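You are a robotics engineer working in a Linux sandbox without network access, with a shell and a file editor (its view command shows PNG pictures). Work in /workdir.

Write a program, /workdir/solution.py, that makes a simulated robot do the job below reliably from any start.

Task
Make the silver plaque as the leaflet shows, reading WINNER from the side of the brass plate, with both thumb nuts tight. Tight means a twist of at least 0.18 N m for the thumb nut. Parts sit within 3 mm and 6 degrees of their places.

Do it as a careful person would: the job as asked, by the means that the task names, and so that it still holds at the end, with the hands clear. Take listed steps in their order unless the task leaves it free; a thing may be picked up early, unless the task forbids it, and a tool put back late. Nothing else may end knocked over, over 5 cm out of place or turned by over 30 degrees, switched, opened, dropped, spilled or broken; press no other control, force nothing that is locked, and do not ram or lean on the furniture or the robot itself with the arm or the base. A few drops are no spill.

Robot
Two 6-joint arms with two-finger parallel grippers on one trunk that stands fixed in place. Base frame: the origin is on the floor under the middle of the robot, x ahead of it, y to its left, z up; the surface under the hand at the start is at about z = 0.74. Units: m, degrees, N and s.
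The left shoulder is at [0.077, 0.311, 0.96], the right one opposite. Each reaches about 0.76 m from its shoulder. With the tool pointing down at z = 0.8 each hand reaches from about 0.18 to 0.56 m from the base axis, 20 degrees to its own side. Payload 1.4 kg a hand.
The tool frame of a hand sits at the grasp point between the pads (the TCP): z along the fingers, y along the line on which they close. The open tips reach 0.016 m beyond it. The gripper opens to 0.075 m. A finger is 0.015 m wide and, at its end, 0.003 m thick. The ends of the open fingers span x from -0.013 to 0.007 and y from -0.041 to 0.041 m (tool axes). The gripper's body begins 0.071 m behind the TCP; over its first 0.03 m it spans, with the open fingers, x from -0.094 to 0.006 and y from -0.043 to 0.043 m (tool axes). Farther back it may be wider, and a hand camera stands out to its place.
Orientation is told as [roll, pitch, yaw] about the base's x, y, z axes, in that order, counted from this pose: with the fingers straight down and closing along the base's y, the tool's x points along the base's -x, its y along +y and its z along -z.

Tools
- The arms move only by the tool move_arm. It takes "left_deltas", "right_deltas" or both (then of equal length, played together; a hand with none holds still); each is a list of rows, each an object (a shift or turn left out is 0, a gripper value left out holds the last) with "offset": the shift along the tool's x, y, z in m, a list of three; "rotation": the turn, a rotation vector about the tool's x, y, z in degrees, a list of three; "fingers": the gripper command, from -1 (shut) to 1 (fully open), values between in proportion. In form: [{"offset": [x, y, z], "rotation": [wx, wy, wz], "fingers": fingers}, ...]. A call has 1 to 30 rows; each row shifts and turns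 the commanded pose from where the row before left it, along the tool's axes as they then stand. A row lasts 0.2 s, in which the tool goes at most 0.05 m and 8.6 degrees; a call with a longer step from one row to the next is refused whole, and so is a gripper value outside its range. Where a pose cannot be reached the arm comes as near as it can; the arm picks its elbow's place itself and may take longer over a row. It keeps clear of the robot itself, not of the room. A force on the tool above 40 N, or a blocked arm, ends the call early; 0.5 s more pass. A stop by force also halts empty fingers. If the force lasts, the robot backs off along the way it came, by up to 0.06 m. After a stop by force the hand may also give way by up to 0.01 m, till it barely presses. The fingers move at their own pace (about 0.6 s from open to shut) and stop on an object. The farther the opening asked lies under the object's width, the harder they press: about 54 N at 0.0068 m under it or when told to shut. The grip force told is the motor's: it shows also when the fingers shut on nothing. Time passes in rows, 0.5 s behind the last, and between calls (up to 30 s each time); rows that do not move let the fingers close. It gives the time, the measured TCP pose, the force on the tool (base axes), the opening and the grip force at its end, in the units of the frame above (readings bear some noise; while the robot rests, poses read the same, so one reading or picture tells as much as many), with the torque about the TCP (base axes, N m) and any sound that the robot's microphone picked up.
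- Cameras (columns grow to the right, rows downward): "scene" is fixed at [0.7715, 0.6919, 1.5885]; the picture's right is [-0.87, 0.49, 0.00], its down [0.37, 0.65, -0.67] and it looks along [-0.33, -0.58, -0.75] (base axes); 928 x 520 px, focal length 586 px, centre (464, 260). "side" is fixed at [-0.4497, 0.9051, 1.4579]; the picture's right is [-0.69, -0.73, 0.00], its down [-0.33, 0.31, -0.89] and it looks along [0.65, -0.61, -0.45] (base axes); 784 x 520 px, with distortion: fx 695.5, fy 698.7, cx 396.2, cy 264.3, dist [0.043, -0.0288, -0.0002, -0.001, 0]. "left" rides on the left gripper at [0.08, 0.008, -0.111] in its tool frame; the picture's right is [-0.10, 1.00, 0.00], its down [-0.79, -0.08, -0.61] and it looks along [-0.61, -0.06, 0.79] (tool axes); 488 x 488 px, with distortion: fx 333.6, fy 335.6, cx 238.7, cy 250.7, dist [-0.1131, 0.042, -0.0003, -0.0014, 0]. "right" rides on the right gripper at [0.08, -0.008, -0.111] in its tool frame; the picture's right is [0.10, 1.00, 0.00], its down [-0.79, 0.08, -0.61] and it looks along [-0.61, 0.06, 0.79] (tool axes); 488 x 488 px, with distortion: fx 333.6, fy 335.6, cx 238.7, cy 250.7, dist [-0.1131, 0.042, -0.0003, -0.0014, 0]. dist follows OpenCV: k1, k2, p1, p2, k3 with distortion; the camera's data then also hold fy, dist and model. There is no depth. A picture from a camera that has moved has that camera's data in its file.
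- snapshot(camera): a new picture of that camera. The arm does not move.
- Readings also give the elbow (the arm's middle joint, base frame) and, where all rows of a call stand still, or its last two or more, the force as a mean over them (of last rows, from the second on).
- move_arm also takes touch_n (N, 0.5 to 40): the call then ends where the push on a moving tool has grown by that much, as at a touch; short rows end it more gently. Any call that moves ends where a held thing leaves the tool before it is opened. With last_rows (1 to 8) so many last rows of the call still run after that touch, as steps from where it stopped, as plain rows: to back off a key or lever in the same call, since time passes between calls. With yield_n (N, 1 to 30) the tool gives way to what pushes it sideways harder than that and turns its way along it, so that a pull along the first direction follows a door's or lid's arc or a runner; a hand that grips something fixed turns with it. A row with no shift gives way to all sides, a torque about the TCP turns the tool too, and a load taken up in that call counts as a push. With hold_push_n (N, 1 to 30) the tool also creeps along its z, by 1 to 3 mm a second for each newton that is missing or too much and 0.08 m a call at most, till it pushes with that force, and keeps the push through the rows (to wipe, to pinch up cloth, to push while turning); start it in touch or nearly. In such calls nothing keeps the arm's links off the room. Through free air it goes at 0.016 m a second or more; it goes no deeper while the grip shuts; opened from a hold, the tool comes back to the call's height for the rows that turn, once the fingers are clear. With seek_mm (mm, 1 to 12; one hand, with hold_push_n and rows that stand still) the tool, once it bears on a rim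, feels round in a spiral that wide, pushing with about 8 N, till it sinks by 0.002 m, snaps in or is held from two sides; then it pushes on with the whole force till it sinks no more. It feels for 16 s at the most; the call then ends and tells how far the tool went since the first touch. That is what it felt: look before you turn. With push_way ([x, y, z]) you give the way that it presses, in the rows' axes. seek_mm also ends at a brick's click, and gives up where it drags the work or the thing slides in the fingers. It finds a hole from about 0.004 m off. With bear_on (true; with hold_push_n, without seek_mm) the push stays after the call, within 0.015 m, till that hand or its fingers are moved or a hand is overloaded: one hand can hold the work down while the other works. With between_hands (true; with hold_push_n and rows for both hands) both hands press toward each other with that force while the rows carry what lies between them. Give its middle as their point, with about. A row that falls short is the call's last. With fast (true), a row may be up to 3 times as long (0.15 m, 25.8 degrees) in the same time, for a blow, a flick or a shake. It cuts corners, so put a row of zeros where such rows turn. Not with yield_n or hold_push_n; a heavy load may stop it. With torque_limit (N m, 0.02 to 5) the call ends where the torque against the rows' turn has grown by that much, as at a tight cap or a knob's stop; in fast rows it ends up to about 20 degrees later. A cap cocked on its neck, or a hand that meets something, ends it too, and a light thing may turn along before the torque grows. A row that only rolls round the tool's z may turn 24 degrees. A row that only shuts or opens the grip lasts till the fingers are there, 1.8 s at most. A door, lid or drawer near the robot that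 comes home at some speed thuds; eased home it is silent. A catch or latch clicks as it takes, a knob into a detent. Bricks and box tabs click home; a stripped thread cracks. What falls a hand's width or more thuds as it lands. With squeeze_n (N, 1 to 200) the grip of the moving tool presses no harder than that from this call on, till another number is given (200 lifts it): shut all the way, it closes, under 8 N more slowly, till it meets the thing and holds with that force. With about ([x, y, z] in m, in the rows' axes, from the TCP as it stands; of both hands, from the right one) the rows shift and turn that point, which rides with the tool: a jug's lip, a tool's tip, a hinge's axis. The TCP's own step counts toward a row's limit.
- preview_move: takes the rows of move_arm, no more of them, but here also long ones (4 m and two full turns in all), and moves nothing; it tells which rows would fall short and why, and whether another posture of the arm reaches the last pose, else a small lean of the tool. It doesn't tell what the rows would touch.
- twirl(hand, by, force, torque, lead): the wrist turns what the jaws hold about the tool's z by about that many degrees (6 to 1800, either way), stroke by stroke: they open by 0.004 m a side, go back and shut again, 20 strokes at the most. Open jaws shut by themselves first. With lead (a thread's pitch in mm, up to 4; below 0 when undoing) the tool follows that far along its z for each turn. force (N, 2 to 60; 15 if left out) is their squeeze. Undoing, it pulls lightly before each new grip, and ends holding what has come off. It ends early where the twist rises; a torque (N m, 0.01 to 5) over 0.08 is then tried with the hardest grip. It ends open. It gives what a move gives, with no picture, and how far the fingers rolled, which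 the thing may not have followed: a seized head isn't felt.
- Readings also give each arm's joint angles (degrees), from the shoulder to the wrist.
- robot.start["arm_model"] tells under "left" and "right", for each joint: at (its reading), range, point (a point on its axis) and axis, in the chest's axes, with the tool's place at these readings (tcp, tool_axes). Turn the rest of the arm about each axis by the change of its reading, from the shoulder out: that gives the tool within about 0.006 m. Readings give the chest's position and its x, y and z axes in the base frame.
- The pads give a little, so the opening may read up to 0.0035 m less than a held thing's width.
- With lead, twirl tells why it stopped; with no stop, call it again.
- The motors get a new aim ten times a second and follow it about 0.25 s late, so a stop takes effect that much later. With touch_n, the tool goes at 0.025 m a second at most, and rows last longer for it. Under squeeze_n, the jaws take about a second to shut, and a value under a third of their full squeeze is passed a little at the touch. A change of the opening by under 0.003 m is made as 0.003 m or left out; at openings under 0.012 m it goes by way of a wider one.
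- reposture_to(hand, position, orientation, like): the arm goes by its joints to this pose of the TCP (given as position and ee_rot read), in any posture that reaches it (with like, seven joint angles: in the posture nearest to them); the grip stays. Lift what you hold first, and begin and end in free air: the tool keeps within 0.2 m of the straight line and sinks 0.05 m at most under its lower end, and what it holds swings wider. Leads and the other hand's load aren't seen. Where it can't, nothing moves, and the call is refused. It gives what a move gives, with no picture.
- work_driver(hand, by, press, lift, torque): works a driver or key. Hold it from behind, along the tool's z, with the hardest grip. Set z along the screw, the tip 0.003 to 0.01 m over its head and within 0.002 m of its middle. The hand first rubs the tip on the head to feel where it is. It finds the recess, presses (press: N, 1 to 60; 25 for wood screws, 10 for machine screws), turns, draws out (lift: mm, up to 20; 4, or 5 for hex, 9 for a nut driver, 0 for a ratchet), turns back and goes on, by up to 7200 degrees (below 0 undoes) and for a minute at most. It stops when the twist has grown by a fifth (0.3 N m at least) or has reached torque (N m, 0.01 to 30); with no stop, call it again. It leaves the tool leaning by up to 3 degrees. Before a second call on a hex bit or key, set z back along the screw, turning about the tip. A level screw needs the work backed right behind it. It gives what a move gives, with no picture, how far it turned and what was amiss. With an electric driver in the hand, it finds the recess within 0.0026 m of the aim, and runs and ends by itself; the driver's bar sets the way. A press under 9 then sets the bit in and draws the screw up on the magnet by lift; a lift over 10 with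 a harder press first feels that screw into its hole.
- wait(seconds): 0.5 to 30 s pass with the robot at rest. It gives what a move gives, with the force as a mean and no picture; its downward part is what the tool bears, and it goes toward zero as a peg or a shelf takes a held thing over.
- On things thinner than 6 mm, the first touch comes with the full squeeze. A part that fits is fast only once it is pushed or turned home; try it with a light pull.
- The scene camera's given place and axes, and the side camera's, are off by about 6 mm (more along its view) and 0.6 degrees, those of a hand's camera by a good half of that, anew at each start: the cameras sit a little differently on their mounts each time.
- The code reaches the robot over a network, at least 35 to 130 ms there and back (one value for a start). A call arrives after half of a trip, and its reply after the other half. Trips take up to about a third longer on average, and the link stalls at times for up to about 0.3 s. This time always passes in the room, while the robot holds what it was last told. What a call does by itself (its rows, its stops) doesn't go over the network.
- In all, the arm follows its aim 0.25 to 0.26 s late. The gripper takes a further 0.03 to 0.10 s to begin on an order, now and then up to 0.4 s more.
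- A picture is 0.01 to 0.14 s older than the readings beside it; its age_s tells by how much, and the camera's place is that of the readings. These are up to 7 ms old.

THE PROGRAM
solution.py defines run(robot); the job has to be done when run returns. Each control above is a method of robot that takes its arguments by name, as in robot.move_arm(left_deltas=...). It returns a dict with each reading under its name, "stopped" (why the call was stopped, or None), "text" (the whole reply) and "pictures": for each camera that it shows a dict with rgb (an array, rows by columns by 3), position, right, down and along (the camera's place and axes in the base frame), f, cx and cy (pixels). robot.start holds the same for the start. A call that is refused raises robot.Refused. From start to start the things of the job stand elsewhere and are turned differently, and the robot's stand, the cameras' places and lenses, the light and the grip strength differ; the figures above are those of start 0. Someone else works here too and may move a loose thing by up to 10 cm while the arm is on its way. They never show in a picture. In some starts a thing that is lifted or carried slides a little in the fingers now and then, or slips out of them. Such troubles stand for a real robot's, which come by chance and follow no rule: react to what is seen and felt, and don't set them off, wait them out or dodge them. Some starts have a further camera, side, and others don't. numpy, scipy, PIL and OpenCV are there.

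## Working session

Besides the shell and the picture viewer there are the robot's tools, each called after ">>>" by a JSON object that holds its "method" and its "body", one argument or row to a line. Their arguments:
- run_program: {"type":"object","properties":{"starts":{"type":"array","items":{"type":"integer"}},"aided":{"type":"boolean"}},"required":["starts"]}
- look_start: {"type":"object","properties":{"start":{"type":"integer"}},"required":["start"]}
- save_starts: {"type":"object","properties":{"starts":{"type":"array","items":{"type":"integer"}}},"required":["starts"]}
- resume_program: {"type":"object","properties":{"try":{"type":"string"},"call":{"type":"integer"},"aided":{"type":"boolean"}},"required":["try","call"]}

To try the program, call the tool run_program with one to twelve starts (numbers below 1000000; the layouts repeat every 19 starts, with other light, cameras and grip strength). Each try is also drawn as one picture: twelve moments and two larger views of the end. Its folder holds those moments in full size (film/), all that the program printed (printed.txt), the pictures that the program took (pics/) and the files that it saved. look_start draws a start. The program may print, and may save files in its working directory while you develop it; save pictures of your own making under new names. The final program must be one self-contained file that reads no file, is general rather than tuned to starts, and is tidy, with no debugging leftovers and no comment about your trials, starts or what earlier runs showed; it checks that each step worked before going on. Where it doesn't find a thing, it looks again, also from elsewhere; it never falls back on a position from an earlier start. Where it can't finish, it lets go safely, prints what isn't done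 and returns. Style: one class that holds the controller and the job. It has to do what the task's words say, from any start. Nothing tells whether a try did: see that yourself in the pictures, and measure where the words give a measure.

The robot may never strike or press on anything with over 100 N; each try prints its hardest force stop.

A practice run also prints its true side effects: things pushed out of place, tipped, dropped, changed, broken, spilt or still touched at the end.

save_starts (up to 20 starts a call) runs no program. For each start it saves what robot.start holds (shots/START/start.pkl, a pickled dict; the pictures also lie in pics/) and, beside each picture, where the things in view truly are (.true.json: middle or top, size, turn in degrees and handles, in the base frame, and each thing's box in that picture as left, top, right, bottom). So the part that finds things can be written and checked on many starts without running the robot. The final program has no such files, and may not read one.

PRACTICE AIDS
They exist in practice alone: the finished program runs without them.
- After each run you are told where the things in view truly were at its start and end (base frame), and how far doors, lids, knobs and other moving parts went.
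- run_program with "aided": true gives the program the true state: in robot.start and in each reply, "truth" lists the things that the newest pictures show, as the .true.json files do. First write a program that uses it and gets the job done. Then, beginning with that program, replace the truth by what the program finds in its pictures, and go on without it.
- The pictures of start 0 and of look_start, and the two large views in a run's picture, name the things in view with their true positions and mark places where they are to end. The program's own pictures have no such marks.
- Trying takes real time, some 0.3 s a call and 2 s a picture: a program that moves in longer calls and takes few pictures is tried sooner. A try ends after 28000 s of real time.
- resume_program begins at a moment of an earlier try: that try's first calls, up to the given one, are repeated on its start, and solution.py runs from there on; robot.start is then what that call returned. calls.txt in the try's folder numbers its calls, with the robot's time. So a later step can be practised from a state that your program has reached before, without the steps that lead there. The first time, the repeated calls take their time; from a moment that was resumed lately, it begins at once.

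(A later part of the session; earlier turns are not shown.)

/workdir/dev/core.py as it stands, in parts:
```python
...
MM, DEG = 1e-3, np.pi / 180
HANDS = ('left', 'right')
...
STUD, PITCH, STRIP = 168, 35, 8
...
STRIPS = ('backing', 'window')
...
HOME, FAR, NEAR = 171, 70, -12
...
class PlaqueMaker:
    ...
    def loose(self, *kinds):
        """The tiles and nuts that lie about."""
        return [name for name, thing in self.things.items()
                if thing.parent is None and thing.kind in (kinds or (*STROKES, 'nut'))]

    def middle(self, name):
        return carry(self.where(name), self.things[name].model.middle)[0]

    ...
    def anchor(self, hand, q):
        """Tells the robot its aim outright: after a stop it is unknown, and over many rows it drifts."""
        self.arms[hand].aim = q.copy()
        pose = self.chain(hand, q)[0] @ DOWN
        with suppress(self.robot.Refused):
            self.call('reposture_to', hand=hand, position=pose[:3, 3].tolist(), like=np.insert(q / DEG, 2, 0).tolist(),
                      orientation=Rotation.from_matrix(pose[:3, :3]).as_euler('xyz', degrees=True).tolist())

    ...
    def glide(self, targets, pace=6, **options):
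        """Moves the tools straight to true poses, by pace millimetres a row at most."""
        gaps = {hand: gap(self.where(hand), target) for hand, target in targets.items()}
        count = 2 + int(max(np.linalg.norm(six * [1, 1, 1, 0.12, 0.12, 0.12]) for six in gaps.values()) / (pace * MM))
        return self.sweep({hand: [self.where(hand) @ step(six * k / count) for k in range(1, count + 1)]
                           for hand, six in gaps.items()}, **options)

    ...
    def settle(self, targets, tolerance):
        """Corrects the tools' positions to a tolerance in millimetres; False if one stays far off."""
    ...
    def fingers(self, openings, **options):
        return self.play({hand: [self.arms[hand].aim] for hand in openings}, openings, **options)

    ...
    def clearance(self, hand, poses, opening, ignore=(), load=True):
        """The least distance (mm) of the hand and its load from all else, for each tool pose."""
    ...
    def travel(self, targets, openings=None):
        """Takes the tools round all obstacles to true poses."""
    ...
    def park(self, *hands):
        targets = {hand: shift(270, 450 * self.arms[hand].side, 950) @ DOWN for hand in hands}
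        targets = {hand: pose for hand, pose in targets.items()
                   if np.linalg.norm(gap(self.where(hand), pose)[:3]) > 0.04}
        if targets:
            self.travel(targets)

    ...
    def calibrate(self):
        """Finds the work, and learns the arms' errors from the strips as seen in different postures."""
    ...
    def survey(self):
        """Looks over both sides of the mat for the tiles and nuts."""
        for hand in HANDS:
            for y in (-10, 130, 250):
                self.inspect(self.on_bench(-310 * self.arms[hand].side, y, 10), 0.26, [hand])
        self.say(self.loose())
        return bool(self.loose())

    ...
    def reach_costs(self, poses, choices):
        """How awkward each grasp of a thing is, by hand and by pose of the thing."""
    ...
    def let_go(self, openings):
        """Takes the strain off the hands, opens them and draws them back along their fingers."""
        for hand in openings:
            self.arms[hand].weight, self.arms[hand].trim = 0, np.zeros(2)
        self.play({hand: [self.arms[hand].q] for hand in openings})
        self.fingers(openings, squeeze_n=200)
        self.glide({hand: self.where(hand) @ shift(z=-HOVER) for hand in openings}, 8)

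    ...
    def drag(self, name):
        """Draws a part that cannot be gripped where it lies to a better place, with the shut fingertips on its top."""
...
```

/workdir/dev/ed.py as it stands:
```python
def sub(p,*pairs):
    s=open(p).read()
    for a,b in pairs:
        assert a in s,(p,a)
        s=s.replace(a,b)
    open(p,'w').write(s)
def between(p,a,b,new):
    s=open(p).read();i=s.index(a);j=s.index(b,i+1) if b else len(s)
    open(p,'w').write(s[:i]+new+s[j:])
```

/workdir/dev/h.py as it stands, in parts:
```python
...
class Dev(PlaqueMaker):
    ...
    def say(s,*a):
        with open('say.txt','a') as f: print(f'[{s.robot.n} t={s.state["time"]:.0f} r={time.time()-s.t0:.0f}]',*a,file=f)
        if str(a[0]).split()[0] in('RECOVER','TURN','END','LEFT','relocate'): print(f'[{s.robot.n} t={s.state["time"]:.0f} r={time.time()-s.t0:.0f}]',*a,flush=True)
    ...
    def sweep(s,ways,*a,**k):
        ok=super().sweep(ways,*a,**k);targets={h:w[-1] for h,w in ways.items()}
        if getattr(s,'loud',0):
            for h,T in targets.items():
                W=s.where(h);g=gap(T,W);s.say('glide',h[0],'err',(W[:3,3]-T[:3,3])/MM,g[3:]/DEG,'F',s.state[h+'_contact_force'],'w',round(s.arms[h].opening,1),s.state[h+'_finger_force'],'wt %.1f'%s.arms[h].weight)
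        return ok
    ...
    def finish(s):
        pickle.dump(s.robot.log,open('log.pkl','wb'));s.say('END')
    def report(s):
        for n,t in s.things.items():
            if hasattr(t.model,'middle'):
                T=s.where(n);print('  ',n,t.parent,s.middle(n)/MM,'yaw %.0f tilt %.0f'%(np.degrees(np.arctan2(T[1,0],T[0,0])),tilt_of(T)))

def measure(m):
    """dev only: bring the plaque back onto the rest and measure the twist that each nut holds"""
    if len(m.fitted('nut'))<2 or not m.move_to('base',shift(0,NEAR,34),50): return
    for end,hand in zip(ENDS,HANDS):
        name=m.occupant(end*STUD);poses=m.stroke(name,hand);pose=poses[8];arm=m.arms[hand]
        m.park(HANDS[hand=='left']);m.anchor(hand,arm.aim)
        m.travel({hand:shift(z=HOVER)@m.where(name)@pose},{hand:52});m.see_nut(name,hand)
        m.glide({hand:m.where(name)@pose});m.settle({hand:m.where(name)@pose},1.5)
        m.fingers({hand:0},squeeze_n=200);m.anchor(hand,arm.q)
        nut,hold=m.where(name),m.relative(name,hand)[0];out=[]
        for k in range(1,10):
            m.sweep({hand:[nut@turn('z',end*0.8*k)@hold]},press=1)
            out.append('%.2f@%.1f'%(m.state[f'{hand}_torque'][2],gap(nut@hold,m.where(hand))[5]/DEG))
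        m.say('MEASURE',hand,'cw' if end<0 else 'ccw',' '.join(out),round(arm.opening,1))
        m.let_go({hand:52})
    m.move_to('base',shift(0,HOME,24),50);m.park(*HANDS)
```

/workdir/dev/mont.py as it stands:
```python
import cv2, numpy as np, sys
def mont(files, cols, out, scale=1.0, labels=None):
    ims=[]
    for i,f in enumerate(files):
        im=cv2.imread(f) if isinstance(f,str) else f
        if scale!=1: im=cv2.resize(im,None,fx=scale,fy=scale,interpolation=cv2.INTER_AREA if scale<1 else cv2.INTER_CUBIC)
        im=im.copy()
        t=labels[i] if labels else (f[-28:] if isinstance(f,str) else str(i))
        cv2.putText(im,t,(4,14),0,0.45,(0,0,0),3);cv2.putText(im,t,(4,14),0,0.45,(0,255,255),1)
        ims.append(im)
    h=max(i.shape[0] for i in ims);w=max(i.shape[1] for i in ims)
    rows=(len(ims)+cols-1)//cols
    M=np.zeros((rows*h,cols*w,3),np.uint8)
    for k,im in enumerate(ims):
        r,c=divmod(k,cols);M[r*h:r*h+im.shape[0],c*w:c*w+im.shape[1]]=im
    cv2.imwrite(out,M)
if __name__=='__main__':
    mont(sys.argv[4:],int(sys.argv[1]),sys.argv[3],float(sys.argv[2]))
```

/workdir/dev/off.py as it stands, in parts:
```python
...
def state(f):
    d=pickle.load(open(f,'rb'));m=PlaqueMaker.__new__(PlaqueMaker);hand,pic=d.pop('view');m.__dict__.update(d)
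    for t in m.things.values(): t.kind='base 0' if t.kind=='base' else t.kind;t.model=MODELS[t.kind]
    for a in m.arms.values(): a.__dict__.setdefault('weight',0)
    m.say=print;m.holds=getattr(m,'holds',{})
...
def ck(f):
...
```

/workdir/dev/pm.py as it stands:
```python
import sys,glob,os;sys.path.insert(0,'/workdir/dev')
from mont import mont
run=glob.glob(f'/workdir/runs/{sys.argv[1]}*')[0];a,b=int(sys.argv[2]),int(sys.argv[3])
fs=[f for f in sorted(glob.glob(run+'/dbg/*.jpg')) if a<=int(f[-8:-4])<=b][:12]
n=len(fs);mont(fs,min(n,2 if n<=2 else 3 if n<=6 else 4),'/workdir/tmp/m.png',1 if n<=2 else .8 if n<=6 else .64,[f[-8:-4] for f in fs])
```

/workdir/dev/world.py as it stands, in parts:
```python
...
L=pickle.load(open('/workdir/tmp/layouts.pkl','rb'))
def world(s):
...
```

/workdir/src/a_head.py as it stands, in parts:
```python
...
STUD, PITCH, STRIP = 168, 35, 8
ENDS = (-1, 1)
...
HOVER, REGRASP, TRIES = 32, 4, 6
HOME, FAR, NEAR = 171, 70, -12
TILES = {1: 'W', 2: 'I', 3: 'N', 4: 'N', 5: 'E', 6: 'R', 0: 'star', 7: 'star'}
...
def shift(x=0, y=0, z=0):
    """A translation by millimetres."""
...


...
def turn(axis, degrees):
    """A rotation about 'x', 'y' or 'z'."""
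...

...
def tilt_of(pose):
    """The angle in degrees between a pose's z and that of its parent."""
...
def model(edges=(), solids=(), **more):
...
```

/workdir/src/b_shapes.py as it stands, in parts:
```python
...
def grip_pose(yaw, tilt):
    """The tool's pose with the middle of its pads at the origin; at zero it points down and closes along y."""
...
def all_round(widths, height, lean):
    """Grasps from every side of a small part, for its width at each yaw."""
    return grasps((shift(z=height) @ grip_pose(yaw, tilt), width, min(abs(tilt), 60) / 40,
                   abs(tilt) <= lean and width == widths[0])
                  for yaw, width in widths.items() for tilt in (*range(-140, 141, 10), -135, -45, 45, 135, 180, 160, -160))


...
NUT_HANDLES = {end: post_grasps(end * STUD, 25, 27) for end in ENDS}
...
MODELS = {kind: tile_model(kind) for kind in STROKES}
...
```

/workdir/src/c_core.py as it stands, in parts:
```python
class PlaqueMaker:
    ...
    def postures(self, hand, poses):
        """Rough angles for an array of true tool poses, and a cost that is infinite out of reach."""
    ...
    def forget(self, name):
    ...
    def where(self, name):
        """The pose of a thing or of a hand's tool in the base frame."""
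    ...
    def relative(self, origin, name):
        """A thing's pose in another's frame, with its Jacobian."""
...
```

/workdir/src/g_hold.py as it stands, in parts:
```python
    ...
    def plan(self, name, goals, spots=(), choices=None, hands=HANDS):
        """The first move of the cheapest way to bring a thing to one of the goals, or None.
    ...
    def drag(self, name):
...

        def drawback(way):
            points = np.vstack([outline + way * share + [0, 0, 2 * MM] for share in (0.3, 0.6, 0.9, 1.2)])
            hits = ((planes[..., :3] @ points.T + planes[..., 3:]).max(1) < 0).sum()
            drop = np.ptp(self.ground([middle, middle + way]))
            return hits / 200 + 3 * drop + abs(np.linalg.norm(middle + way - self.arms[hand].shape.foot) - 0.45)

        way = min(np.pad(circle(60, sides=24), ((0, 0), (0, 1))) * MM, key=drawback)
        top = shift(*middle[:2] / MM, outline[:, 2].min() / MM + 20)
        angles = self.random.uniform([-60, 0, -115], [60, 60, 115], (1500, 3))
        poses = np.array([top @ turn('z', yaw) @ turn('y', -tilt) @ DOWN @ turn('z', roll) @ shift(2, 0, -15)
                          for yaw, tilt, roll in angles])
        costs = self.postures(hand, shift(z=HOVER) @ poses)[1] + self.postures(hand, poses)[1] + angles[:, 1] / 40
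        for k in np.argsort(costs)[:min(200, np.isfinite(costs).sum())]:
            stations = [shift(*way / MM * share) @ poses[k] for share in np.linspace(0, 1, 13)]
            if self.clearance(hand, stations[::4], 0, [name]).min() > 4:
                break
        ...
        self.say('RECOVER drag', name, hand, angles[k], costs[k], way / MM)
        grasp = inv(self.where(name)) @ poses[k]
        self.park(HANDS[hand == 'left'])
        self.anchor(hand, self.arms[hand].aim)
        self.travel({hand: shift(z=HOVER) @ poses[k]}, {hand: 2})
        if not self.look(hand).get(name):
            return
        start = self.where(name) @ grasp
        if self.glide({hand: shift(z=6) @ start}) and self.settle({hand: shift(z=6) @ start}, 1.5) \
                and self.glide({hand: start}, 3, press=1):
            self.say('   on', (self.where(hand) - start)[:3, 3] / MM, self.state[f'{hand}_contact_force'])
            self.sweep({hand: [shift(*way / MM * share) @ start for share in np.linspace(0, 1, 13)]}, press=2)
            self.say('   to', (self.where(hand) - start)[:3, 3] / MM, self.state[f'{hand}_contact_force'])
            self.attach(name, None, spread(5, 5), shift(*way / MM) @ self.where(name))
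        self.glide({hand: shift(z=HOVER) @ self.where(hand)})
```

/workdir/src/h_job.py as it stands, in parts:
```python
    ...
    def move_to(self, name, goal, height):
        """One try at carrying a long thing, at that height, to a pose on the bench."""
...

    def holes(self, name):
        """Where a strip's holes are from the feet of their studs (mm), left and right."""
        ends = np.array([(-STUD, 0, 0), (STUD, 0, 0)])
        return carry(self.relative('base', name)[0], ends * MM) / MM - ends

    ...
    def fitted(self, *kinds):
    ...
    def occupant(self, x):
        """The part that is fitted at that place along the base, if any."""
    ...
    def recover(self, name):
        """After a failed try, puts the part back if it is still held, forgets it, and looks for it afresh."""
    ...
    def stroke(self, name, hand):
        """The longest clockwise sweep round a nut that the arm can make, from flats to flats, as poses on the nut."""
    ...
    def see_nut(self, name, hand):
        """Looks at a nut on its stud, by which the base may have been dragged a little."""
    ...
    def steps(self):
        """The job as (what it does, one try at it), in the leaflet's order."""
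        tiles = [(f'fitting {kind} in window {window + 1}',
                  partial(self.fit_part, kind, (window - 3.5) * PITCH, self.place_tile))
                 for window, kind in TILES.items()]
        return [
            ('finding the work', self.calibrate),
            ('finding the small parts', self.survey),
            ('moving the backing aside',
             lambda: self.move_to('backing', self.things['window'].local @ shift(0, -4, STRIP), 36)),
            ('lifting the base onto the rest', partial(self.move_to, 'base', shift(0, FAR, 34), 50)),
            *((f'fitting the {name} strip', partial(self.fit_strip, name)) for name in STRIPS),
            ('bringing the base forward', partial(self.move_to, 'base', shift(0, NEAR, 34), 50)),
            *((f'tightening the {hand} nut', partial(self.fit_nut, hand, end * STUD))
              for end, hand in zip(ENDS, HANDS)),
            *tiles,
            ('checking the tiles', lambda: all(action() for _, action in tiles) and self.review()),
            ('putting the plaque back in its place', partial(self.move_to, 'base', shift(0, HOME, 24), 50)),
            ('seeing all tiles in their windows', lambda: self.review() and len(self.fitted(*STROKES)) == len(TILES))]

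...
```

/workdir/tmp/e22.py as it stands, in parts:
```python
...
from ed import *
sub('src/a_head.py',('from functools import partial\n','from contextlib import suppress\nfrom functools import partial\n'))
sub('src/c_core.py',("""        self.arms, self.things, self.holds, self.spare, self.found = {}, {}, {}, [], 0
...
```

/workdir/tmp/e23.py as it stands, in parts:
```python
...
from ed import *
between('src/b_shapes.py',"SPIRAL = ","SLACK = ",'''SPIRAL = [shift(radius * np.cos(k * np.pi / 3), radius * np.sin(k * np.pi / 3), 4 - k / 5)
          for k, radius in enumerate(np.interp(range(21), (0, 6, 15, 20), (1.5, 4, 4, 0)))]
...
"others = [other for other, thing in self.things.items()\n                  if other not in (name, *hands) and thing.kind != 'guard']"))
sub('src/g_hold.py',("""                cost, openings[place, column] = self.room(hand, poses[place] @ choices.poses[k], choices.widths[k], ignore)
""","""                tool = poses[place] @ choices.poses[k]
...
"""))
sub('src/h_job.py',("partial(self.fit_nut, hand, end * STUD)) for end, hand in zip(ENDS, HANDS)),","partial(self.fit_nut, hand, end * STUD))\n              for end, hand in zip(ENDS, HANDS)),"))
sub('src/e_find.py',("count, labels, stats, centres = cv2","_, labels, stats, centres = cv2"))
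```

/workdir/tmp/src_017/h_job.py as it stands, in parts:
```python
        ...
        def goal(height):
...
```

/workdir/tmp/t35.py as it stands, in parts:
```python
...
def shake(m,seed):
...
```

```bash
cd /workdir; python - <<'E'
import sys;sys.path.insert(0,'dev')
from ed import *
sub('src/g_hold.py',("outline[:, 2].min() / MM + 20)","outline[:, 2].max() / MM + 2)"),("shift(z=6) @ start}) and self.settle({hand: shift(z=6) @ start}","shift(z=8) @ start}) and self.settle({hand: shift(z=8) @ start}"))
sub('src/b_shapes.py',("""                  for yaw, width in widths.items() for tilt in (*range(-140, 141, 10), -135, -45, 45, 135, 180, 160, -160))""","""                  for yaw, width in widths.items()
                  for tilt in (*range(-140, 141, 10), -160, -135, -45, 45, 135, 160, 180))"""))
E
sh dev/build.sh
cat > tmp/t39.py <<'E'
import sys;sys.path.insert(0,'dev');sys.path.insert(0,'tmp')
from t35 import *
def big(s,seed):
    m=world(s);m.say=lambda *a:0
    if seed: shake(m,seed*100+s)
    r=np.random.default_rng(seed);res=[]
    def go(name,goal,handles=None):
        handles=handles or m.things[name].model.handles
        mv=[m.plan(name,[m.where('bench')@goal],(),handles[-m.arms[h].side],[h]) for h in HANDS]
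        res.append('NONE' if None in mv else '%.1f'%max(x.cost for x in mv))
        m.things[name].local=goal@(shift(*r.normal(size=2)*3) if seed and name=='base' else np.eye(4))
    b=m.things['base']
    go('backing',m.things['window'].local@shift(0,-4,STRIP));go('base',shift(0,FAR,34))
    for k,n in enumerate(STRIPS):
        go(n,b.local@shift(z=8*k));m.forget(n);b.kind=f'base {k+1}';b.model=MODELS[b.kind]
    go('base',shift(0,NEAR,34))
    for n in m.loose():
        if m.things[n].kind not in 'TL': m.forget(n)
    go('base',shift(0,HOME,24),NUT_HANDLES)
    return res
if __name__=='__main__':
    from multiprocessing import Pool
    cases=[(s,seed) for s in range(19) for seed in range(5)]
    with Pool(2) as p:
        R=p.starmap(big,cases)
    for s in range(19): print(s,*[max((R[5*s+k][j] for k in range(5)),key=lambda x:99 if x=='NONE' else float(x)) for j in range(6)],sum('NONE' in R[5*s+k] for k in range(5)))
E
time OMP_NUM_THREADS=1 timeout 550 python tmp/t39.py
```

```text
0 0.5 0.6 0.7 1.1 0.1 0.6 0
1 0.7 0.7 1.1 1.6 0.4 0.7 0
2 0.4 0.5 0.7 0.9 0.0 0.5 0
3 1.1 0.8 1.7 2.1 0.5 0.8 0
4 1.0 0.8 1.5 1.7 0.4 0.8 0
5 0.7 0.7 1.2 1.6 0.4 0.8 0
6 0.4 0.5 0.7 0.9 0.1 0.5 0
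7 0.8 0.7 1.3 1.7 0.4 0.8 0
8 1.5 1.1 NONE NONE 0.5 1.0 1
9 0.6 0.7 1.0 1.4 0.3 0.7 0
10 0.9 0.7 1.3 1.6 0.4 0.8 0
11 0.4 0.5 0.7 1.0 0.1 0.6 0
12 1.2 0.9 2.0 2.4 0.5 0.9 0
13 0.5 0.5 0.7 0.9 0.1 0.5 0
14 0.8 0.7 1.4 1.7 0.4 0.8 0
15 0.5 0.6 0.8 1.1 0.1 0.6 0
16 0.6 0.6 0.9 1.3 0.3 0.6 0
17 0.6 0.6 1.0 1.3 0.3 0.7 0
18 0.4 0.5 0.7 0.9 0.1 0.5 0
real	0m22.601s
user	0m42.760s
sys	0m0.364s
```

```bash
cd /workdir; for r in runs/02[13]_*; do echo $r $(grep -m1 "moved base" $r/say.txt | cut -d' ' -f6-); done; cat > tmp/t40.py <<'E'
import sys;sys.path.insert(0,'dev');sys.path.insert(0,'tmp')
from t35 import *
def big(s,seed):
    m=world(s);m.say=lambda *a:0
    shake(m,seed*100+s);b=m.things['base'];res=[]
    m.things['backing'].local=m.things['window'].local@shift(0,-4,STRIP)
    for far in (58,62,66,70,74,78):
        b.local=shift(0,far,34)
        mv=[m.plan('backing',[m.where('base')],(),m.things['backing'].model.handles[-m.arms[h].side],[h]) for h in HANDS]
        res.append(None not in mv)
    return res
if __name__=='__main__':
    from multiprocessing import Pool
    with Pool(2) as p:
        for s in (8,12,3): print(s,np.mean(p.starmap(big,[(s,k) for k in range(1,31)]),0))
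E
OMP_NUM_THREADS=1 timeout 550 python tmp/t40.py; python - <<'E'
import sys;sys.path.insert(0,'/workdir/dev')
from off import *
for r in sorted(glob.glob('/workdir/runs/02[013]_*')):
    fs=sorted(glob.glob(r+'/ck_*.pkl'),key=lambda f:int(f.split('_')[-1][:-4]))
    if len(fs)<5: continue
    m=ck(fs[4]);s=int(r.split('start')[1]);L=pickle.load(open('/workdir/tmp/layouts.pkl','rb'))[s%19][0]
    print(r[-8:],*[np.round((m.where('bench')[:3,3]-m.errors[m.arms[h].slots][18:21])/MM-[L[0]*1e3-157,L[1]*1e3,749]) for h in HANDS],*[np.round(m.errors[m.arms[h].slots][21:24]/DEG,1) for h in HANDS])
E
```

```text
runs/021_start21 [ 0.8 -2.3 0.1 -0.1 0. 0. ]
runs/021_start26 [-0.1 -1.2 0.1 -0.1 0. 0.2]
runs/023_start102 [ 2.4 -3.3 0.1 -0.2 0. 0.1]
runs/023_start103 [-0.1 -4.7 0.5 0. -0. 0.3]
runs/023_start104 [ 1.3 -5.7 -0.3 -0.1 0.1 -0.4]
runs/023_start105 [ 0.3 -4.3 -0.6 -0. 0. 0.2]
runs/023_start106 [-0.2 -4. -0.2 0. 0.1 0.2]
runs/023_start107 [ 0.9 -4.8 0.3 -0. 0.2 0.3]
8 [1.   0.97 0.9  0.77 0.5  0.23]
12 [1. 1. 1. 1. 1. 1.]
3 [1. 1. 1. 1. 1. 1.]
0_start5 [-40. -28.   1.] [ 32. -39.  -4.] [ 0.1 -0.7 -0.4] [ 0.4 -1.2 -0.4]
_start21 [ 8.  4. -1.] [-13.   4.  -1.] [ 0.3 -1.   0.1] [ 0.  -0.8  0.1]
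_start26 [-5.  7.  3.] [-7. 13.  3.] [ 0.  -0.7  0.1] [ 0.  -1.7  0. ]
start102 [-8.  3.  2.] [-2.  9.  2.] [-0.1 -0.7  0.1] [-0.4 -1.3 -0. ]
start103 [10.  0.  5.] [-2. -2.  5.] [ 0.  -1.5  0. ] [ 0.1 -1.   0.1]
start104 [22. 16.  4.] [-3. 14.  3.] [ 0.  -0.6  0.1] [-0.1 -1.1  0.1]
start105 [-5.  8. -0.] [-4.  7. -0.] [ 0.2 -0.4  0.2] [ 0.7 -1.7  0.1]
start106 [ 6. -1.  0.] [ 7. -3. -0.] [-0.2 -0.7 -0.1] [-0.3 -0.6 -0. ]
start107 [-5.  7.  4.] [-10.   2.   6.] [-0.3 -0.4  0. ] [-0.1 -0.8  0. ]
```

```bash
cd /workdir; python - <<'E'
import sys;sys.path.insert(0,'dev')
from ed import *
sub('src/a_head.py',("171, 70, -12","171, 72, -12"))
sub('src/h_job.py',("partial(self.move_to, 'base', shift(0, FAR, 34), 50)","lambda: self.move_to('base', self.berth(), 50)"),
('''    def holes(self, name):''','''    def berth(self):
        """The base's place on the rest: as far from the strips as both hands can still fit them."""
        for far in range(FAR, FAR - 13, -4):
            poses = self.where('bench') @ np.array([shift(0, far, z) for z in (34, 72)])
            costs = [self.reach_costs(poses, MODELS['backing'].handles[end])[k].sum(0) for k, end in enumerate(ENDS)]
            if all(np.isfinite(cost).any() for cost in costs):
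                break
        return shift(0, far, 34)

    def holes(self, name):'''))
between('dev/h.py',"def measure(m):",None,'''def measure(m):
    """dev only: bring the plaque back onto the rest and measure the twist at which each nut comes loose"""
    if len(m.fitted('nut'))<2 or not m.move_to('base',shift(0,NEAR,34),50): return
    for end,hand in zip(ENDS,HANDS):
        name=m.occupant(end*STUD);poses=m.stroke(name,hand);pose=poses[16];arm=m.arms[hand]
        m.park(HANDS[hand=='left']);m.anchor(hand,arm.aim)
        m.travel({hand:shift(z=HOVER)@m.where(name)@pose},{hand:52});m.see_nut(name,hand)
        m.glide({hand:m.where(name)@pose});m.settle({hand:m.where(name)@pose},1.5)
        m.fingers({hand:0},squeeze_n=200);m.anchor(hand,arm.q)
        nut,hold=m.where(name),m.relative(name,hand)[0];out=[]
        for k in range(1,41):
            m.sweep({hand:[nut@turn('z',1.5*k)@hold]},press=1)
            out.append('%d/%.1f'%(-100*m.state[f'{hand}_torque'][2],arm.opening-25))
        m.say('MEASURE',hand,' '.join(out))
        m.let_go({hand:52})
''')
E
sh dev/build.sh; cat > solution.py <<'E'
import sys; sys.path.insert(0,'/workdir/dev')
from h import *
def run(robot):
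    m=Dev(robot,1500)
    m.calibrate();m.survey();m.report();print('berth',m.berth()[1,3])
    def far(n): return min(np.linalg.norm(m.middle(n)-m.arms[h].shape.foot) for h in HANDS)
    names=sorted([n for n in m.loose() if m.things[n].kind not in 'TL'],key=far)[::-1][:4]
    for n in names:
        if n not in m.things: continue
        a=m.middle(n);k=m.things[n].kind
        m.drag(n);m.recover(n)
        c=min(m.loose(k),key=lambda o:np.linalg.norm(m.middle(o)-a),default=None)
        print('RESULT',n,a/MM,'->',c and (m.middle(c)/MM,round(tilt_of(m.where(c)))))
    m.park(*HANDS);m.finish()
E
```

```text
(no output)
```

>>> {"method": "run_program", "body": {
  "starts": [8,14]
}}

```text
start 8: the program ran to its end; ended at 154 s after 74 calls; force stops 0; side effects: none; picture: runs/024_start8/film.png
truly, at the start (base frame, m): backing strip middle [0.558, 0.015, 0.765], turned -90.0 degrees; window strip middle [0.47, 0.015, 0.765], turned -90.0 degrees; star tile middle [0.744, -0.245, 0.759], turned -58.0 degrees; letter w tile middle [0.47, 0.265, 0.759], turned 0.0 degrees; letter i tile middle [0.429, -0.287, 0.759], turned -65.0 degrees; letter n tile middle [0.505, 0.35, 0.759], turned -167.0 degrees; letter n tile middle [0.517, -0.215, 0.759], turned -176.0 degrees; letter e tile middle [0.759, 0.266, 0.759], turned 117.0 degrees; letter r tile middle [0.559, 0.322, 0.759], turned 58.0 degrees; star tile middle [0.544, -0.332, 0.759], turned 115.0 degrees; thumb nut middle [0.684, 0.39, 0.752], turned 173.0 degrees; thumb nut middle [0.491, -0.337, 0.76], turned 86.0 degrees; letter t tile middle [0.47, -0.235, 0.759], turned -180.0 degrees; strip rest middle [0.515, 0.015, 0.755], turned -90.0 degrees; letter l tile middle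 [0.54, 0.265, 0.759], turned -90.0 degrees
truly, at the end (base frame, m): backing strip middle [0.558, 0.015, 0.765], turned -90.0 degrees; window strip middle [0.47, 0.015, 0.765], turned -90.0 degrees; star tile middle [0.747, -0.247, 0.759], turned -61.0 degrees; letter w tile middle [0.47, 0.265, 0.759], turned 0.0 degrees; letter i tile middle [0.429, -0.287, 0.759], turned -65.0 degrees; letter n tile middle [0.505, 0.35, 0.759], turned -167.0 degrees; letter n tile middle [0.517, -0.215, 0.759], turned -176.0 degrees; letter e tile middle [0.759, 0.265, 0.759], turned 118.0 degrees; letter r tile middle [0.563, 0.331, 0.759], turned 68.0 degrees; star tile middle [0.544, -0.332, 0.759], turned 115.0 degrees; thumb nut middle [0.675, 0.388, 0.752], turned 156.0 degrees; thumb nut middle [0.491, -0.337, 0.76], turned 86.0 degrees; letter t tile middle [0.47, -0.235, 0.759], turned -180.0 degrees; letter l tile middle [0.54, 0.265, 0.759], turned -90.0 degrees
   N 1 None [496.4 351.8 759.4] yaw -167 tilt 1
   L 2 None [531.6 266.9 759.3] yaw -90 tilt 0
   W 3 None [461.7 266.5 759.5] yaw 0 tilt 1
   R 4 None [550.5 324.2 759.2] yaw 58 tilt 0
   E 6 None [750.9 269.1 759.4] yaw 117 tilt 1
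   nut 7 None [676.  395.2 753.3] yaw 90 tilt 65
   I 8 None [ 423.9 -286.2  759.2] yaw -65 tilt 0
   star 9 None [ 538.9 -330.4  759.1] yaw -64 tilt 0
   T 10 None [ 464.4 -234.2  759.3] yaw -180 tilt 0
   N 11 None [ 511.4 -213.8  759.1] yaw -176 tilt 1
   nut 12 None [ 486.2 -335.8  763.8] yaw 19 tilt 0
   star 13 None [ 737.9 -242.7  759.1] yaw -58 tilt 1
berth 0.07200000000000001
[31 t=68 r=59] RECOVER drag E 6 left [ 11.   57.3 -88.6] 1.8904506858530694 [-60.5   0.    0. ]
[40 t=88 r=75] RECOVER E 6 None None
RESULT E 6 [750.9 269.1 759.4] -> (array([750.9, 268.2, 759.4]), 0)
[42 t=90 r=78] RECOVER drag star 13 right [-7.3 53.5 74.6] 1.524472869979483 [-60.5   0.    0. ]
[51 t=111 r=91] RECOVER star 13 None None
RESULT star 13 [ 737.9 -242.6  759.1] -> (array([ 741. , -247.1,  760.5]), 2)
[53 t=113 r=94] RECOVER drag nut 7 left [  7.6  40.2 -91.3] 1.1843130610586647 [-60.5   0.    0. ]
[61 t=132 r=110] RECOVER nut 7 None None
RESULT nut 7 [675.4 395.4 753.7] -> (array([665.8, 397.1, 754.6]), 62)
[63 t=134 r=114] RECOVER drag R 4 left [ -0.2   8.1 -96.7] 0.39353788020196784 [-58.5 -15.7   0. ]
[71 t=147 r=125] RECOVER R 4 None None
RESULT R 4 [551.6 324.  759.2] -> (array([554.5, 332.6, 759.5]), 1)
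[74 t=154 r=130] END

start 14: the program ran to its end; ended at 156 s after 87 calls; force stops 0; side effects: none; picture: runs/024_start14/film.png
truly, at the start (base frame, m): backing strip middle [0.508, 0.065, 0.765], turned -90.0 degrees; window strip middle [0.42, 0.065, 0.765], turned -90.0 degrees; star tile middle [0.548, -0.161, 0.759], turned -170.0 degrees; letter w tile middle [0.42, 0.315, 0.759], turned 0.0 degrees; letter i tile middle [0.366, -0.215, 0.759], turned 86.0 degrees; letter n tile middle [0.594, 0.409, 0.759], turned 46.0 degrees; letter n tile middle [0.717, -0.194, 0.759], turned 121.0 degrees; letter e tile middle [0.605, 0.353, 0.759], turned -43.0 degrees; letter r tile middle [0.423, 0.424, 0.759], turned -22.0 degrees; star tile middle [0.379, -0.28, 0.759], turned 160.0 degrees; thumb nut middle [0.728, 0.387, 0.76], turned -31.0 degrees; thumb nut middle [0.461, -0.276, 0.76], turned -97.0 degrees; strip rest middle [0.465, 0.065, 0.755], turned -90.0 degrees; letter l tile middle [0.49, 0.315, 0.759], turned -90.0 degrees; plaque base middle [0.622, 0.065, 0.775], turned -90.0 degrees; letter t tile middle [0.42, -0.185, 0.759], turned 180.0 degrees
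truly, at the end (base frame, m): backing strip middle [0.508, 0.065, 0.765], turned -90.0 degrees; window strip middle [0.42, 0.065, 0.765], turned -90.0 degrees; star tile middle [0.527, -0.165, 0.762], turned 16.0 degrees; letter w tile middle [0.42, 0.315, 0.759], turned 0.0 degrees; letter i tile middle [0.366, -0.215, 0.759], turned 86.0 degrees; letter n tile middle [0.594, 0.409, 0.759], turned 46.0 degrees; letter n tile middle [0.719, -0.195, 0.759], turned 121.0 degrees; letter e tile middle [0.594, 0.329, 0.764], turned -67.0 degrees; letter r tile middle [0.423, 0.424, 0.759], turned -22.0 degrees; star tile middle [0.379, -0.28, 0.759], turned 160.0 degrees; thumb nut middle [0.716, 0.379, 0.761], turned -58.0 degrees; thumb nut middle [0.461, -0.276, 0.76], turned -97.0 degrees; letter l tile middle [0.49, 0.315, 0.759], turned -90.0 degrees; letter t tile middle [0.42, -0.185, 0.759], turned 180.0 degrees
   R 1 None [388.2 443.4 759.3] yaw -18 tilt 1
   W 2 None [392.3 334.4 759.2] yaw 4 tilt 1
   L 3 None [461.9 339.  759.2] yaw -86 tilt 0
   E 4 None [573.8 384.4 759.3] yaw -39 tilt 0
   N 5 None [559.2 439.3 759.4] yaw 50 tilt 1
   nut 6 None [693.6 426.3 762.9] yaw 14 tilt 0
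   star 7 None [ 389.9 -261.9  759.5] yaw -16 tilt 0
   I 8 None [ 372.8 -198.1  759.5] yaw -91 tilt 0
   T 9 None [ 424.7 -164.9  759.7] yaw -176 tilt 0
   star 10 None [ 550.7 -132.7  759.4] yaw -166 tilt 1
   nut 11 None [ 471.3 -252.9  763.7] yaw -23 tilt 0
   N 12 None [ 720.7 -155.   759.2] yaw -55 tilt 0
berth 0.07200000000000001
[31 t=62 r=54] RECOVER drag N 12 right [ 15.5  44.9 -89.1] 1.4094995216943975 [-58.5 -15.7   0. ]
[38 t=74 r=65] RECOVER N 12 None None
RESULT N 12 [ 720.7 -155.   759.2] -> (array([ 723.4, -154.7,  759.2]), 0)
[40 t=76 r=68] RECOVER drag nut 6 left [ 16.8  49.4 -83.9] 1.3579678410903808 [-58.5 -15.7   0. ]
[48 t=95 r=82] RECOVER nut 6 None None
RESULT nut 6 [693.6 426.4 762.9] -> (array([679.2, 417.5, 762.7]), 65)
[50 t=97 r=85] RECOVER drag E 4 left [ 16.1  16.5 -80.8] 0.568097508128569 [-58.5 -15.7   0. ]
[61 t=113 r=96] RECOVER E 4 None None
RESULT E 4 [573.7 384.8 759.3] -> None
[67 t=119 r=102] RECOVER drag star 10 right [ 11.7  11.6 -92.4] 0.41613568456668854 [-58.5 -15.7   0. ]
[80 t=142 r=121] RECOVER star 10 None None
RESULT star 10 [ 550.4 -131.6  759.4] -> (array([ 388.7, -261.4,  759.6]), 0)
[87 t=156 r=136] END
```

```bash
cd /workdir; grep -h "drag\|   on\|   to" runs/024_start8/say.txt runs/024_start14/say.txt | cut -c1-130; python dev/pm.py 024_start14 33 87
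```

```text
[31 t=68 r=59] RECOVER drag E 6 left [ 11.   57.3 -88.6] 1.8904506858530694 [-60.5   0.    0. ]
[38 t=82 r=70]    on [ 2.1 -1.4  5.1] [-7.1, 0.9, 4.8]
[39 t=86 r=74]    to [-67.3   0.9 -16. ] [3.8, 0.0, -2.2]
[42 t=90 r=78] RECOVER drag star 13 right [-7.3 53.5 74.6] 1.524472869979483 [-60.5   0.    0. ]
[49 t=106 r=87]    on [ 2.6 -0.4  6.2] [-3.7, -0.3, 1.6]
[50 t=109 r=90]    to [-65.5  -0.3 -11.7] [3.7, 0.3, -0.8]
[53 t=113 r=94] RECOVER drag nut 7 left [  7.6  40.2 -91.3] 1.1843130610586647 [-60.5   0.    0. ]
[59 t=127 r=105]    on [-0.3 -0.9  0.1] [-4.2, -1.5, 1.1]
[60 t=130 r=109]    to [-71.3  -2.5 -17.3] [3.1, 0.3, -2.1]
[63 t=134 r=114] RECOVER drag R 4 left [ -0.2   8.1 -96.7] 0.39353788020196784 [-58.5 -15.7   0. ]
[69 t=142 r=121]    on [-2.4 -0.3  2.5] [-0.3, 0.7, 3.9]
[70 t=145 r=124]    to [-65.2 -17.4  -8. ] [3.7, 0.5, -0.3]
[31 t=62 r=54] RECOVER drag N 12 right [ 15.5  44.9 -89.1] 1.4094995216943975 [-58.5 -15.7   0. ]
[36 t=69 r=60]    on [1.7 1.  5. ] [-5.2, -0.4, 2.6]
[37 t=72 r=63]    to [-66.4 -18.8 -13.2] [4.5, -0.4, -0.8]
[40 t=76 r=68] RECOVER drag nut 6 left [ 16.8  49.4 -83.9] 1.3579678410903808 [-58.5 -15.7   0. ]
[46 t=90 r=78]    on [-1.9 -0.4  1.1] [-2.2, -1.2, 2.2]
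[47 t=93 r=80]    to [-68.3 -17.3 -17.3] [4.1, 1.1, -2.5]
[50 t=97 r=84] RECOVER drag E 4 left [ 16.1  16.5 -80.8] 0.568097508128569 [-58.5 -15.7   0. ]
[59 t=108 r=92]    on [-1.4  0.8  0.7] [-2.3, -0.9, 2.9]
[60 t=111 r=94]    to [-66.7 -17.1  -9.6] [4.3, 0.6, -0.8]
[67 t=119 r=102] RECOVER drag star 10 right [ 11.7  11.6 -92.4] 0.41613568456668854 [-58.5 -15.7   0. ]
[78 t=137 r=116]    on [-2.4  0.1  2. ] [-1.7, 0.8, 3.3]
[79 t=140 r=119]    to [-65.3 -19.5  -7.9] [2.4, 1.4, -0.8]
```

View /workdir/tmp/m.png

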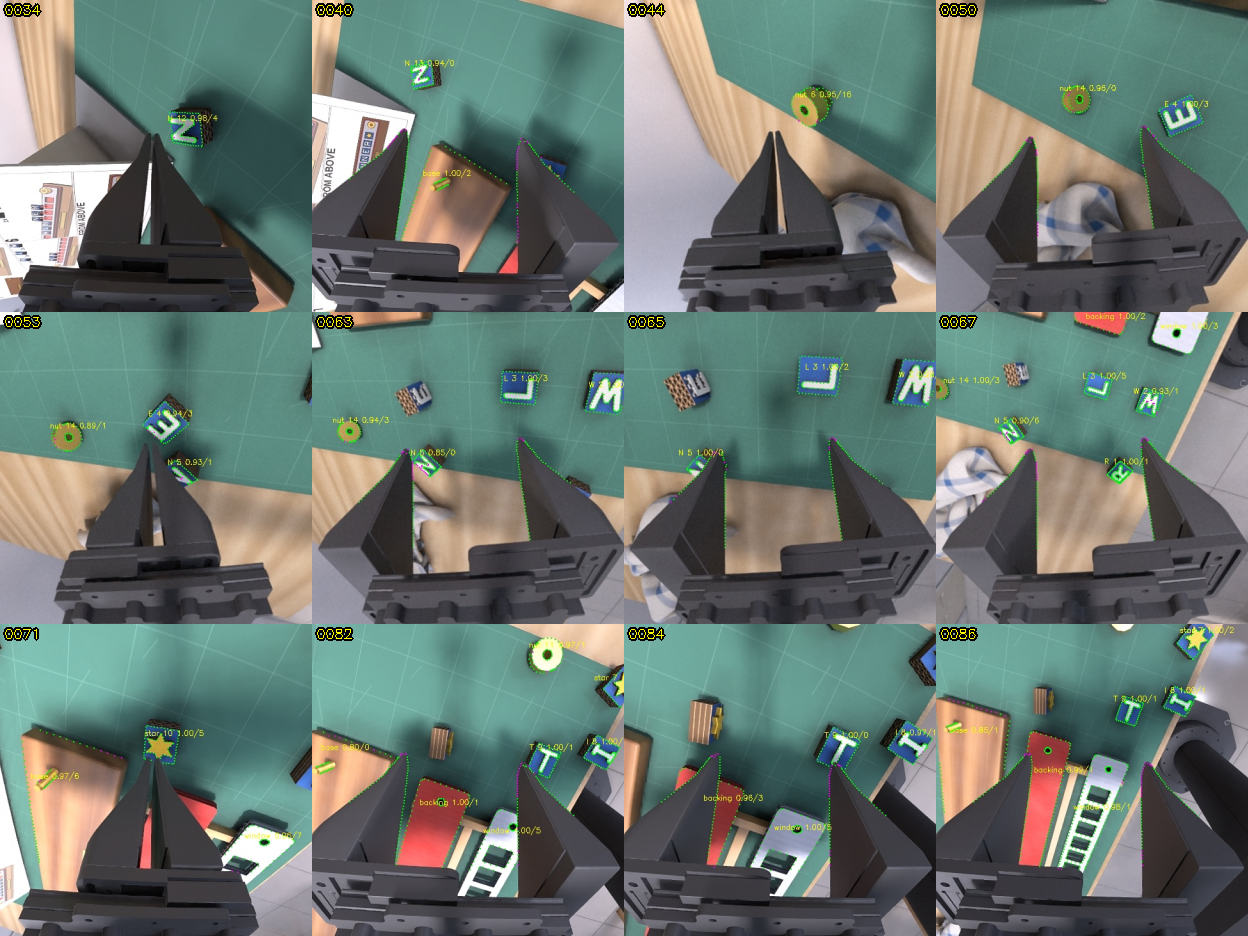

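```bash
cd /workdir; cat > solution.py <<'E'
import sys; sys.path.insert(0,'/workdir/dev')
from h import *
def run(robot):
    m=Dev(robot,1500)
    m.calibrate();m.survey();r=np.random.default_rng(0)
    for hand in HANDS:
      m.park(HANDS[hand=='left']);side=m.arms[hand].side
      for tilt in (30,50,55,60,68):
        best=(np.inf,None)
        for k in range(400):
            T=m.where('bench')@shift(-side*r.uniform(230,330),r.uniform(150,330),0)@turn('z',90+r.uniform(-15,15))@grip_pose(0,tilt)
            c=m.postures(hand,np.array([shift(z=70)@T,T]))[1].sum()
            if c<best[0] and m.clearance(hand,[T],30,['mat'])[0]>12: best=c,T
        T=best[1]
        if T is None: continue
        m.travel({hand:shift(z=75)@T},{hand:30})
        out=[]
        for z in (60,40,25,13,3,-7):
            m.glide({hand:shift(z=z)@T},4)
            W=m.where(hand);P=W@shift(-3,0,11);t=180-tilt_of(W)
            out.append('%d:%.1f@%.1f F%.0f'%(z,P[2,3]/MM-749,t,m.state[hand+'_contact_force'][2]))
            if P[2,3]/MM-749-z>14: break
        print(hand[0],tilt,*out,'model',round(float(m.clearance(hand,[W],30)[0])+8,1))
        m.glide({hand:shift(z=75)@T})
    m.park(*HANDS);m.finish()
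E
```

```text
(no output)
```

>>> {"method": "run_program", "body": {
  "starts": [6]
}}

```text
start 6: the program ran to its end; ended at 212 s after 106 calls; force stops 0; side effects: none; picture: runs/025_start6/film.png
truly, at the start (base frame, m): backing strip middle [0.458, -0.035, 0.765], turned -90.0 degrees; window strip middle [0.37, -0.035, 0.765], turned -90.0 degrees; star tile middle [0.51, -0.285, 0.759], turned -90.0 degrees; letter w tile middle [0.37, 0.215, 0.759], turned 0.0 degrees; letter i tile middle [0.325, -0.311, 0.759], turned 170.0 degrees; letter n tile middle [0.343, 0.317, 0.759], turned 163.0 degrees; letter n tile middle [0.427, -0.282, 0.759], turned -11.0 degrees; letter e tile middle [0.319, 0.206, 0.759], turned 59.0 degrees; letter r tile middle [0.405, 0.333, 0.756], turned 129.0 degrees; star tile middle [0.374, -0.393, 0.759], turned -178.0 degrees; thumb nut middle [0.645, 0.298, 0.76], turned 63.0 degrees; thumb nut middle [0.656, -0.355, 0.76], turned -1.0 degrees; letter t tile middle [0.37, -0.285, 0.759], turned -180.0 degrees; strip rest middle [0.415, -0.035, 0.755], turned -90.0 degrees; letter l tile middle [0.44, 0.215, 0.759], turned -90.0 degrees; plaque base middle [0.572, -0.035, 0.775], turned -90.0 degrees
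truly, at the end (base frame, m): backing strip middle [0.458, -0.035, 0.765], turned -90.0 degrees; window strip middle [0.37, -0.035, 0.765], turned -90.0 degrees; star tile middle [0.51, -0.285, 0.759], turned -90.0 degrees; letter w tile middle [0.37, 0.215, 0.759], turned 0.0 degrees; letter i tile middle [0.325, -0.311, 0.759], turned 170.0 degrees; letter n tile middle [0.343, 0.317, 0.759], turned 163.0 degrees; letter n tile middle [0.427, -0.282, 0.759], turned -11.0 degrees; letter e tile middle [0.319, 0.206, 0.759], turned 59.0 degrees; letter r tile middle [0.405, 0.333, 0.756], turned 129.0 degrees; star tile middle [0.374, -0.393, 0.759], turned -178.0 degrees; thumb nut middle [0.567, 0.254, 0.76], turned 64.0 degrees; thumb nut middle [0.656, -0.355, 0.76], turned -1.0 degrees; letter t tile middle [0.37, -0.285, 0.759], turned -180.0 degrees; letter l tile middle [0.44, 0.215, 0.759], turned -90.0 degrees; towel middle [0.634, 0.49, 0.764], its own corners [[0.589, 0.615, 0.741], [0.69, 0.508, 0.741], [0.519, 0.408, 0.745], [0.66, 0.599, 0.767]], 16% lying open
l 30 60:59.0@30.1 F0 40:39.4@29.9 F1 25:21.5@29.4 F1 13:12.8@29.8 F1 3:6.9@29.7 F4 -7:6.0@30.6 F7 model 6.7
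l 50 60:54.1@48.9 F2 40:37.4@49.3 F2 25:23.9@49.9 F1 13:13.2@50.4 F2 3:9.2@51.8 F3 -7:7.5@53.5 F4 model -2.1
l 55 60:60.9@54.9 F0 40:35.8@54.6 F3 25:24.0@55.0 F2 13:12.5@55.0 F2 3:7.0@55.0 F7 -7:6.4@54.9 F14 model -4.1
l 60 60:56.1@59.6 F2 40:36.1@59.5 F0 25:23.5@59.7 F0 13:20.7@59.7 F12 3:19.6@59.6 F18 model -3.3
l 68 60:57.7@67.9 F1 40:44.1@67.7 F7 25:41.0@67.0 F18 model -3.3
r 30 60:60.6@29.8 F1 40:39.8@29.8 F1 25:24.9@30.0 F2 13:13.1@29.9 F1 3:7.3@30.5 F4 -7:5.8@30.9 F6 model 6.5
r 50 60:58.5@49.5 F2 40:37.9@49.4 F1 25:24.3@49.7 F2 13:14.7@50.1 F1 3:9.2@51.1 F2 -7:9.0@53.2 F3 model -3.0
r 55 60:60.8@55.1 F1 40:38.0@54.9 F1 25:25.2@54.7 F2 13:13.0@54.7 F2 3:9.3@55.8 F4 -7:8.7@55.7 F10 model -4.0
r 60 60:59.0@60.0 F2 40:36.0@59.1 F1 25:25.2@60.0 F2 13:22.0@60.1 F11 3:20.5@59.7 F18 model -3.8
r 68 60:58.8@67.6 F1 40:43.6@67.5 F9 25:42.8@67.4 F23 model -2.2
[106 t=212 r=163] END
```

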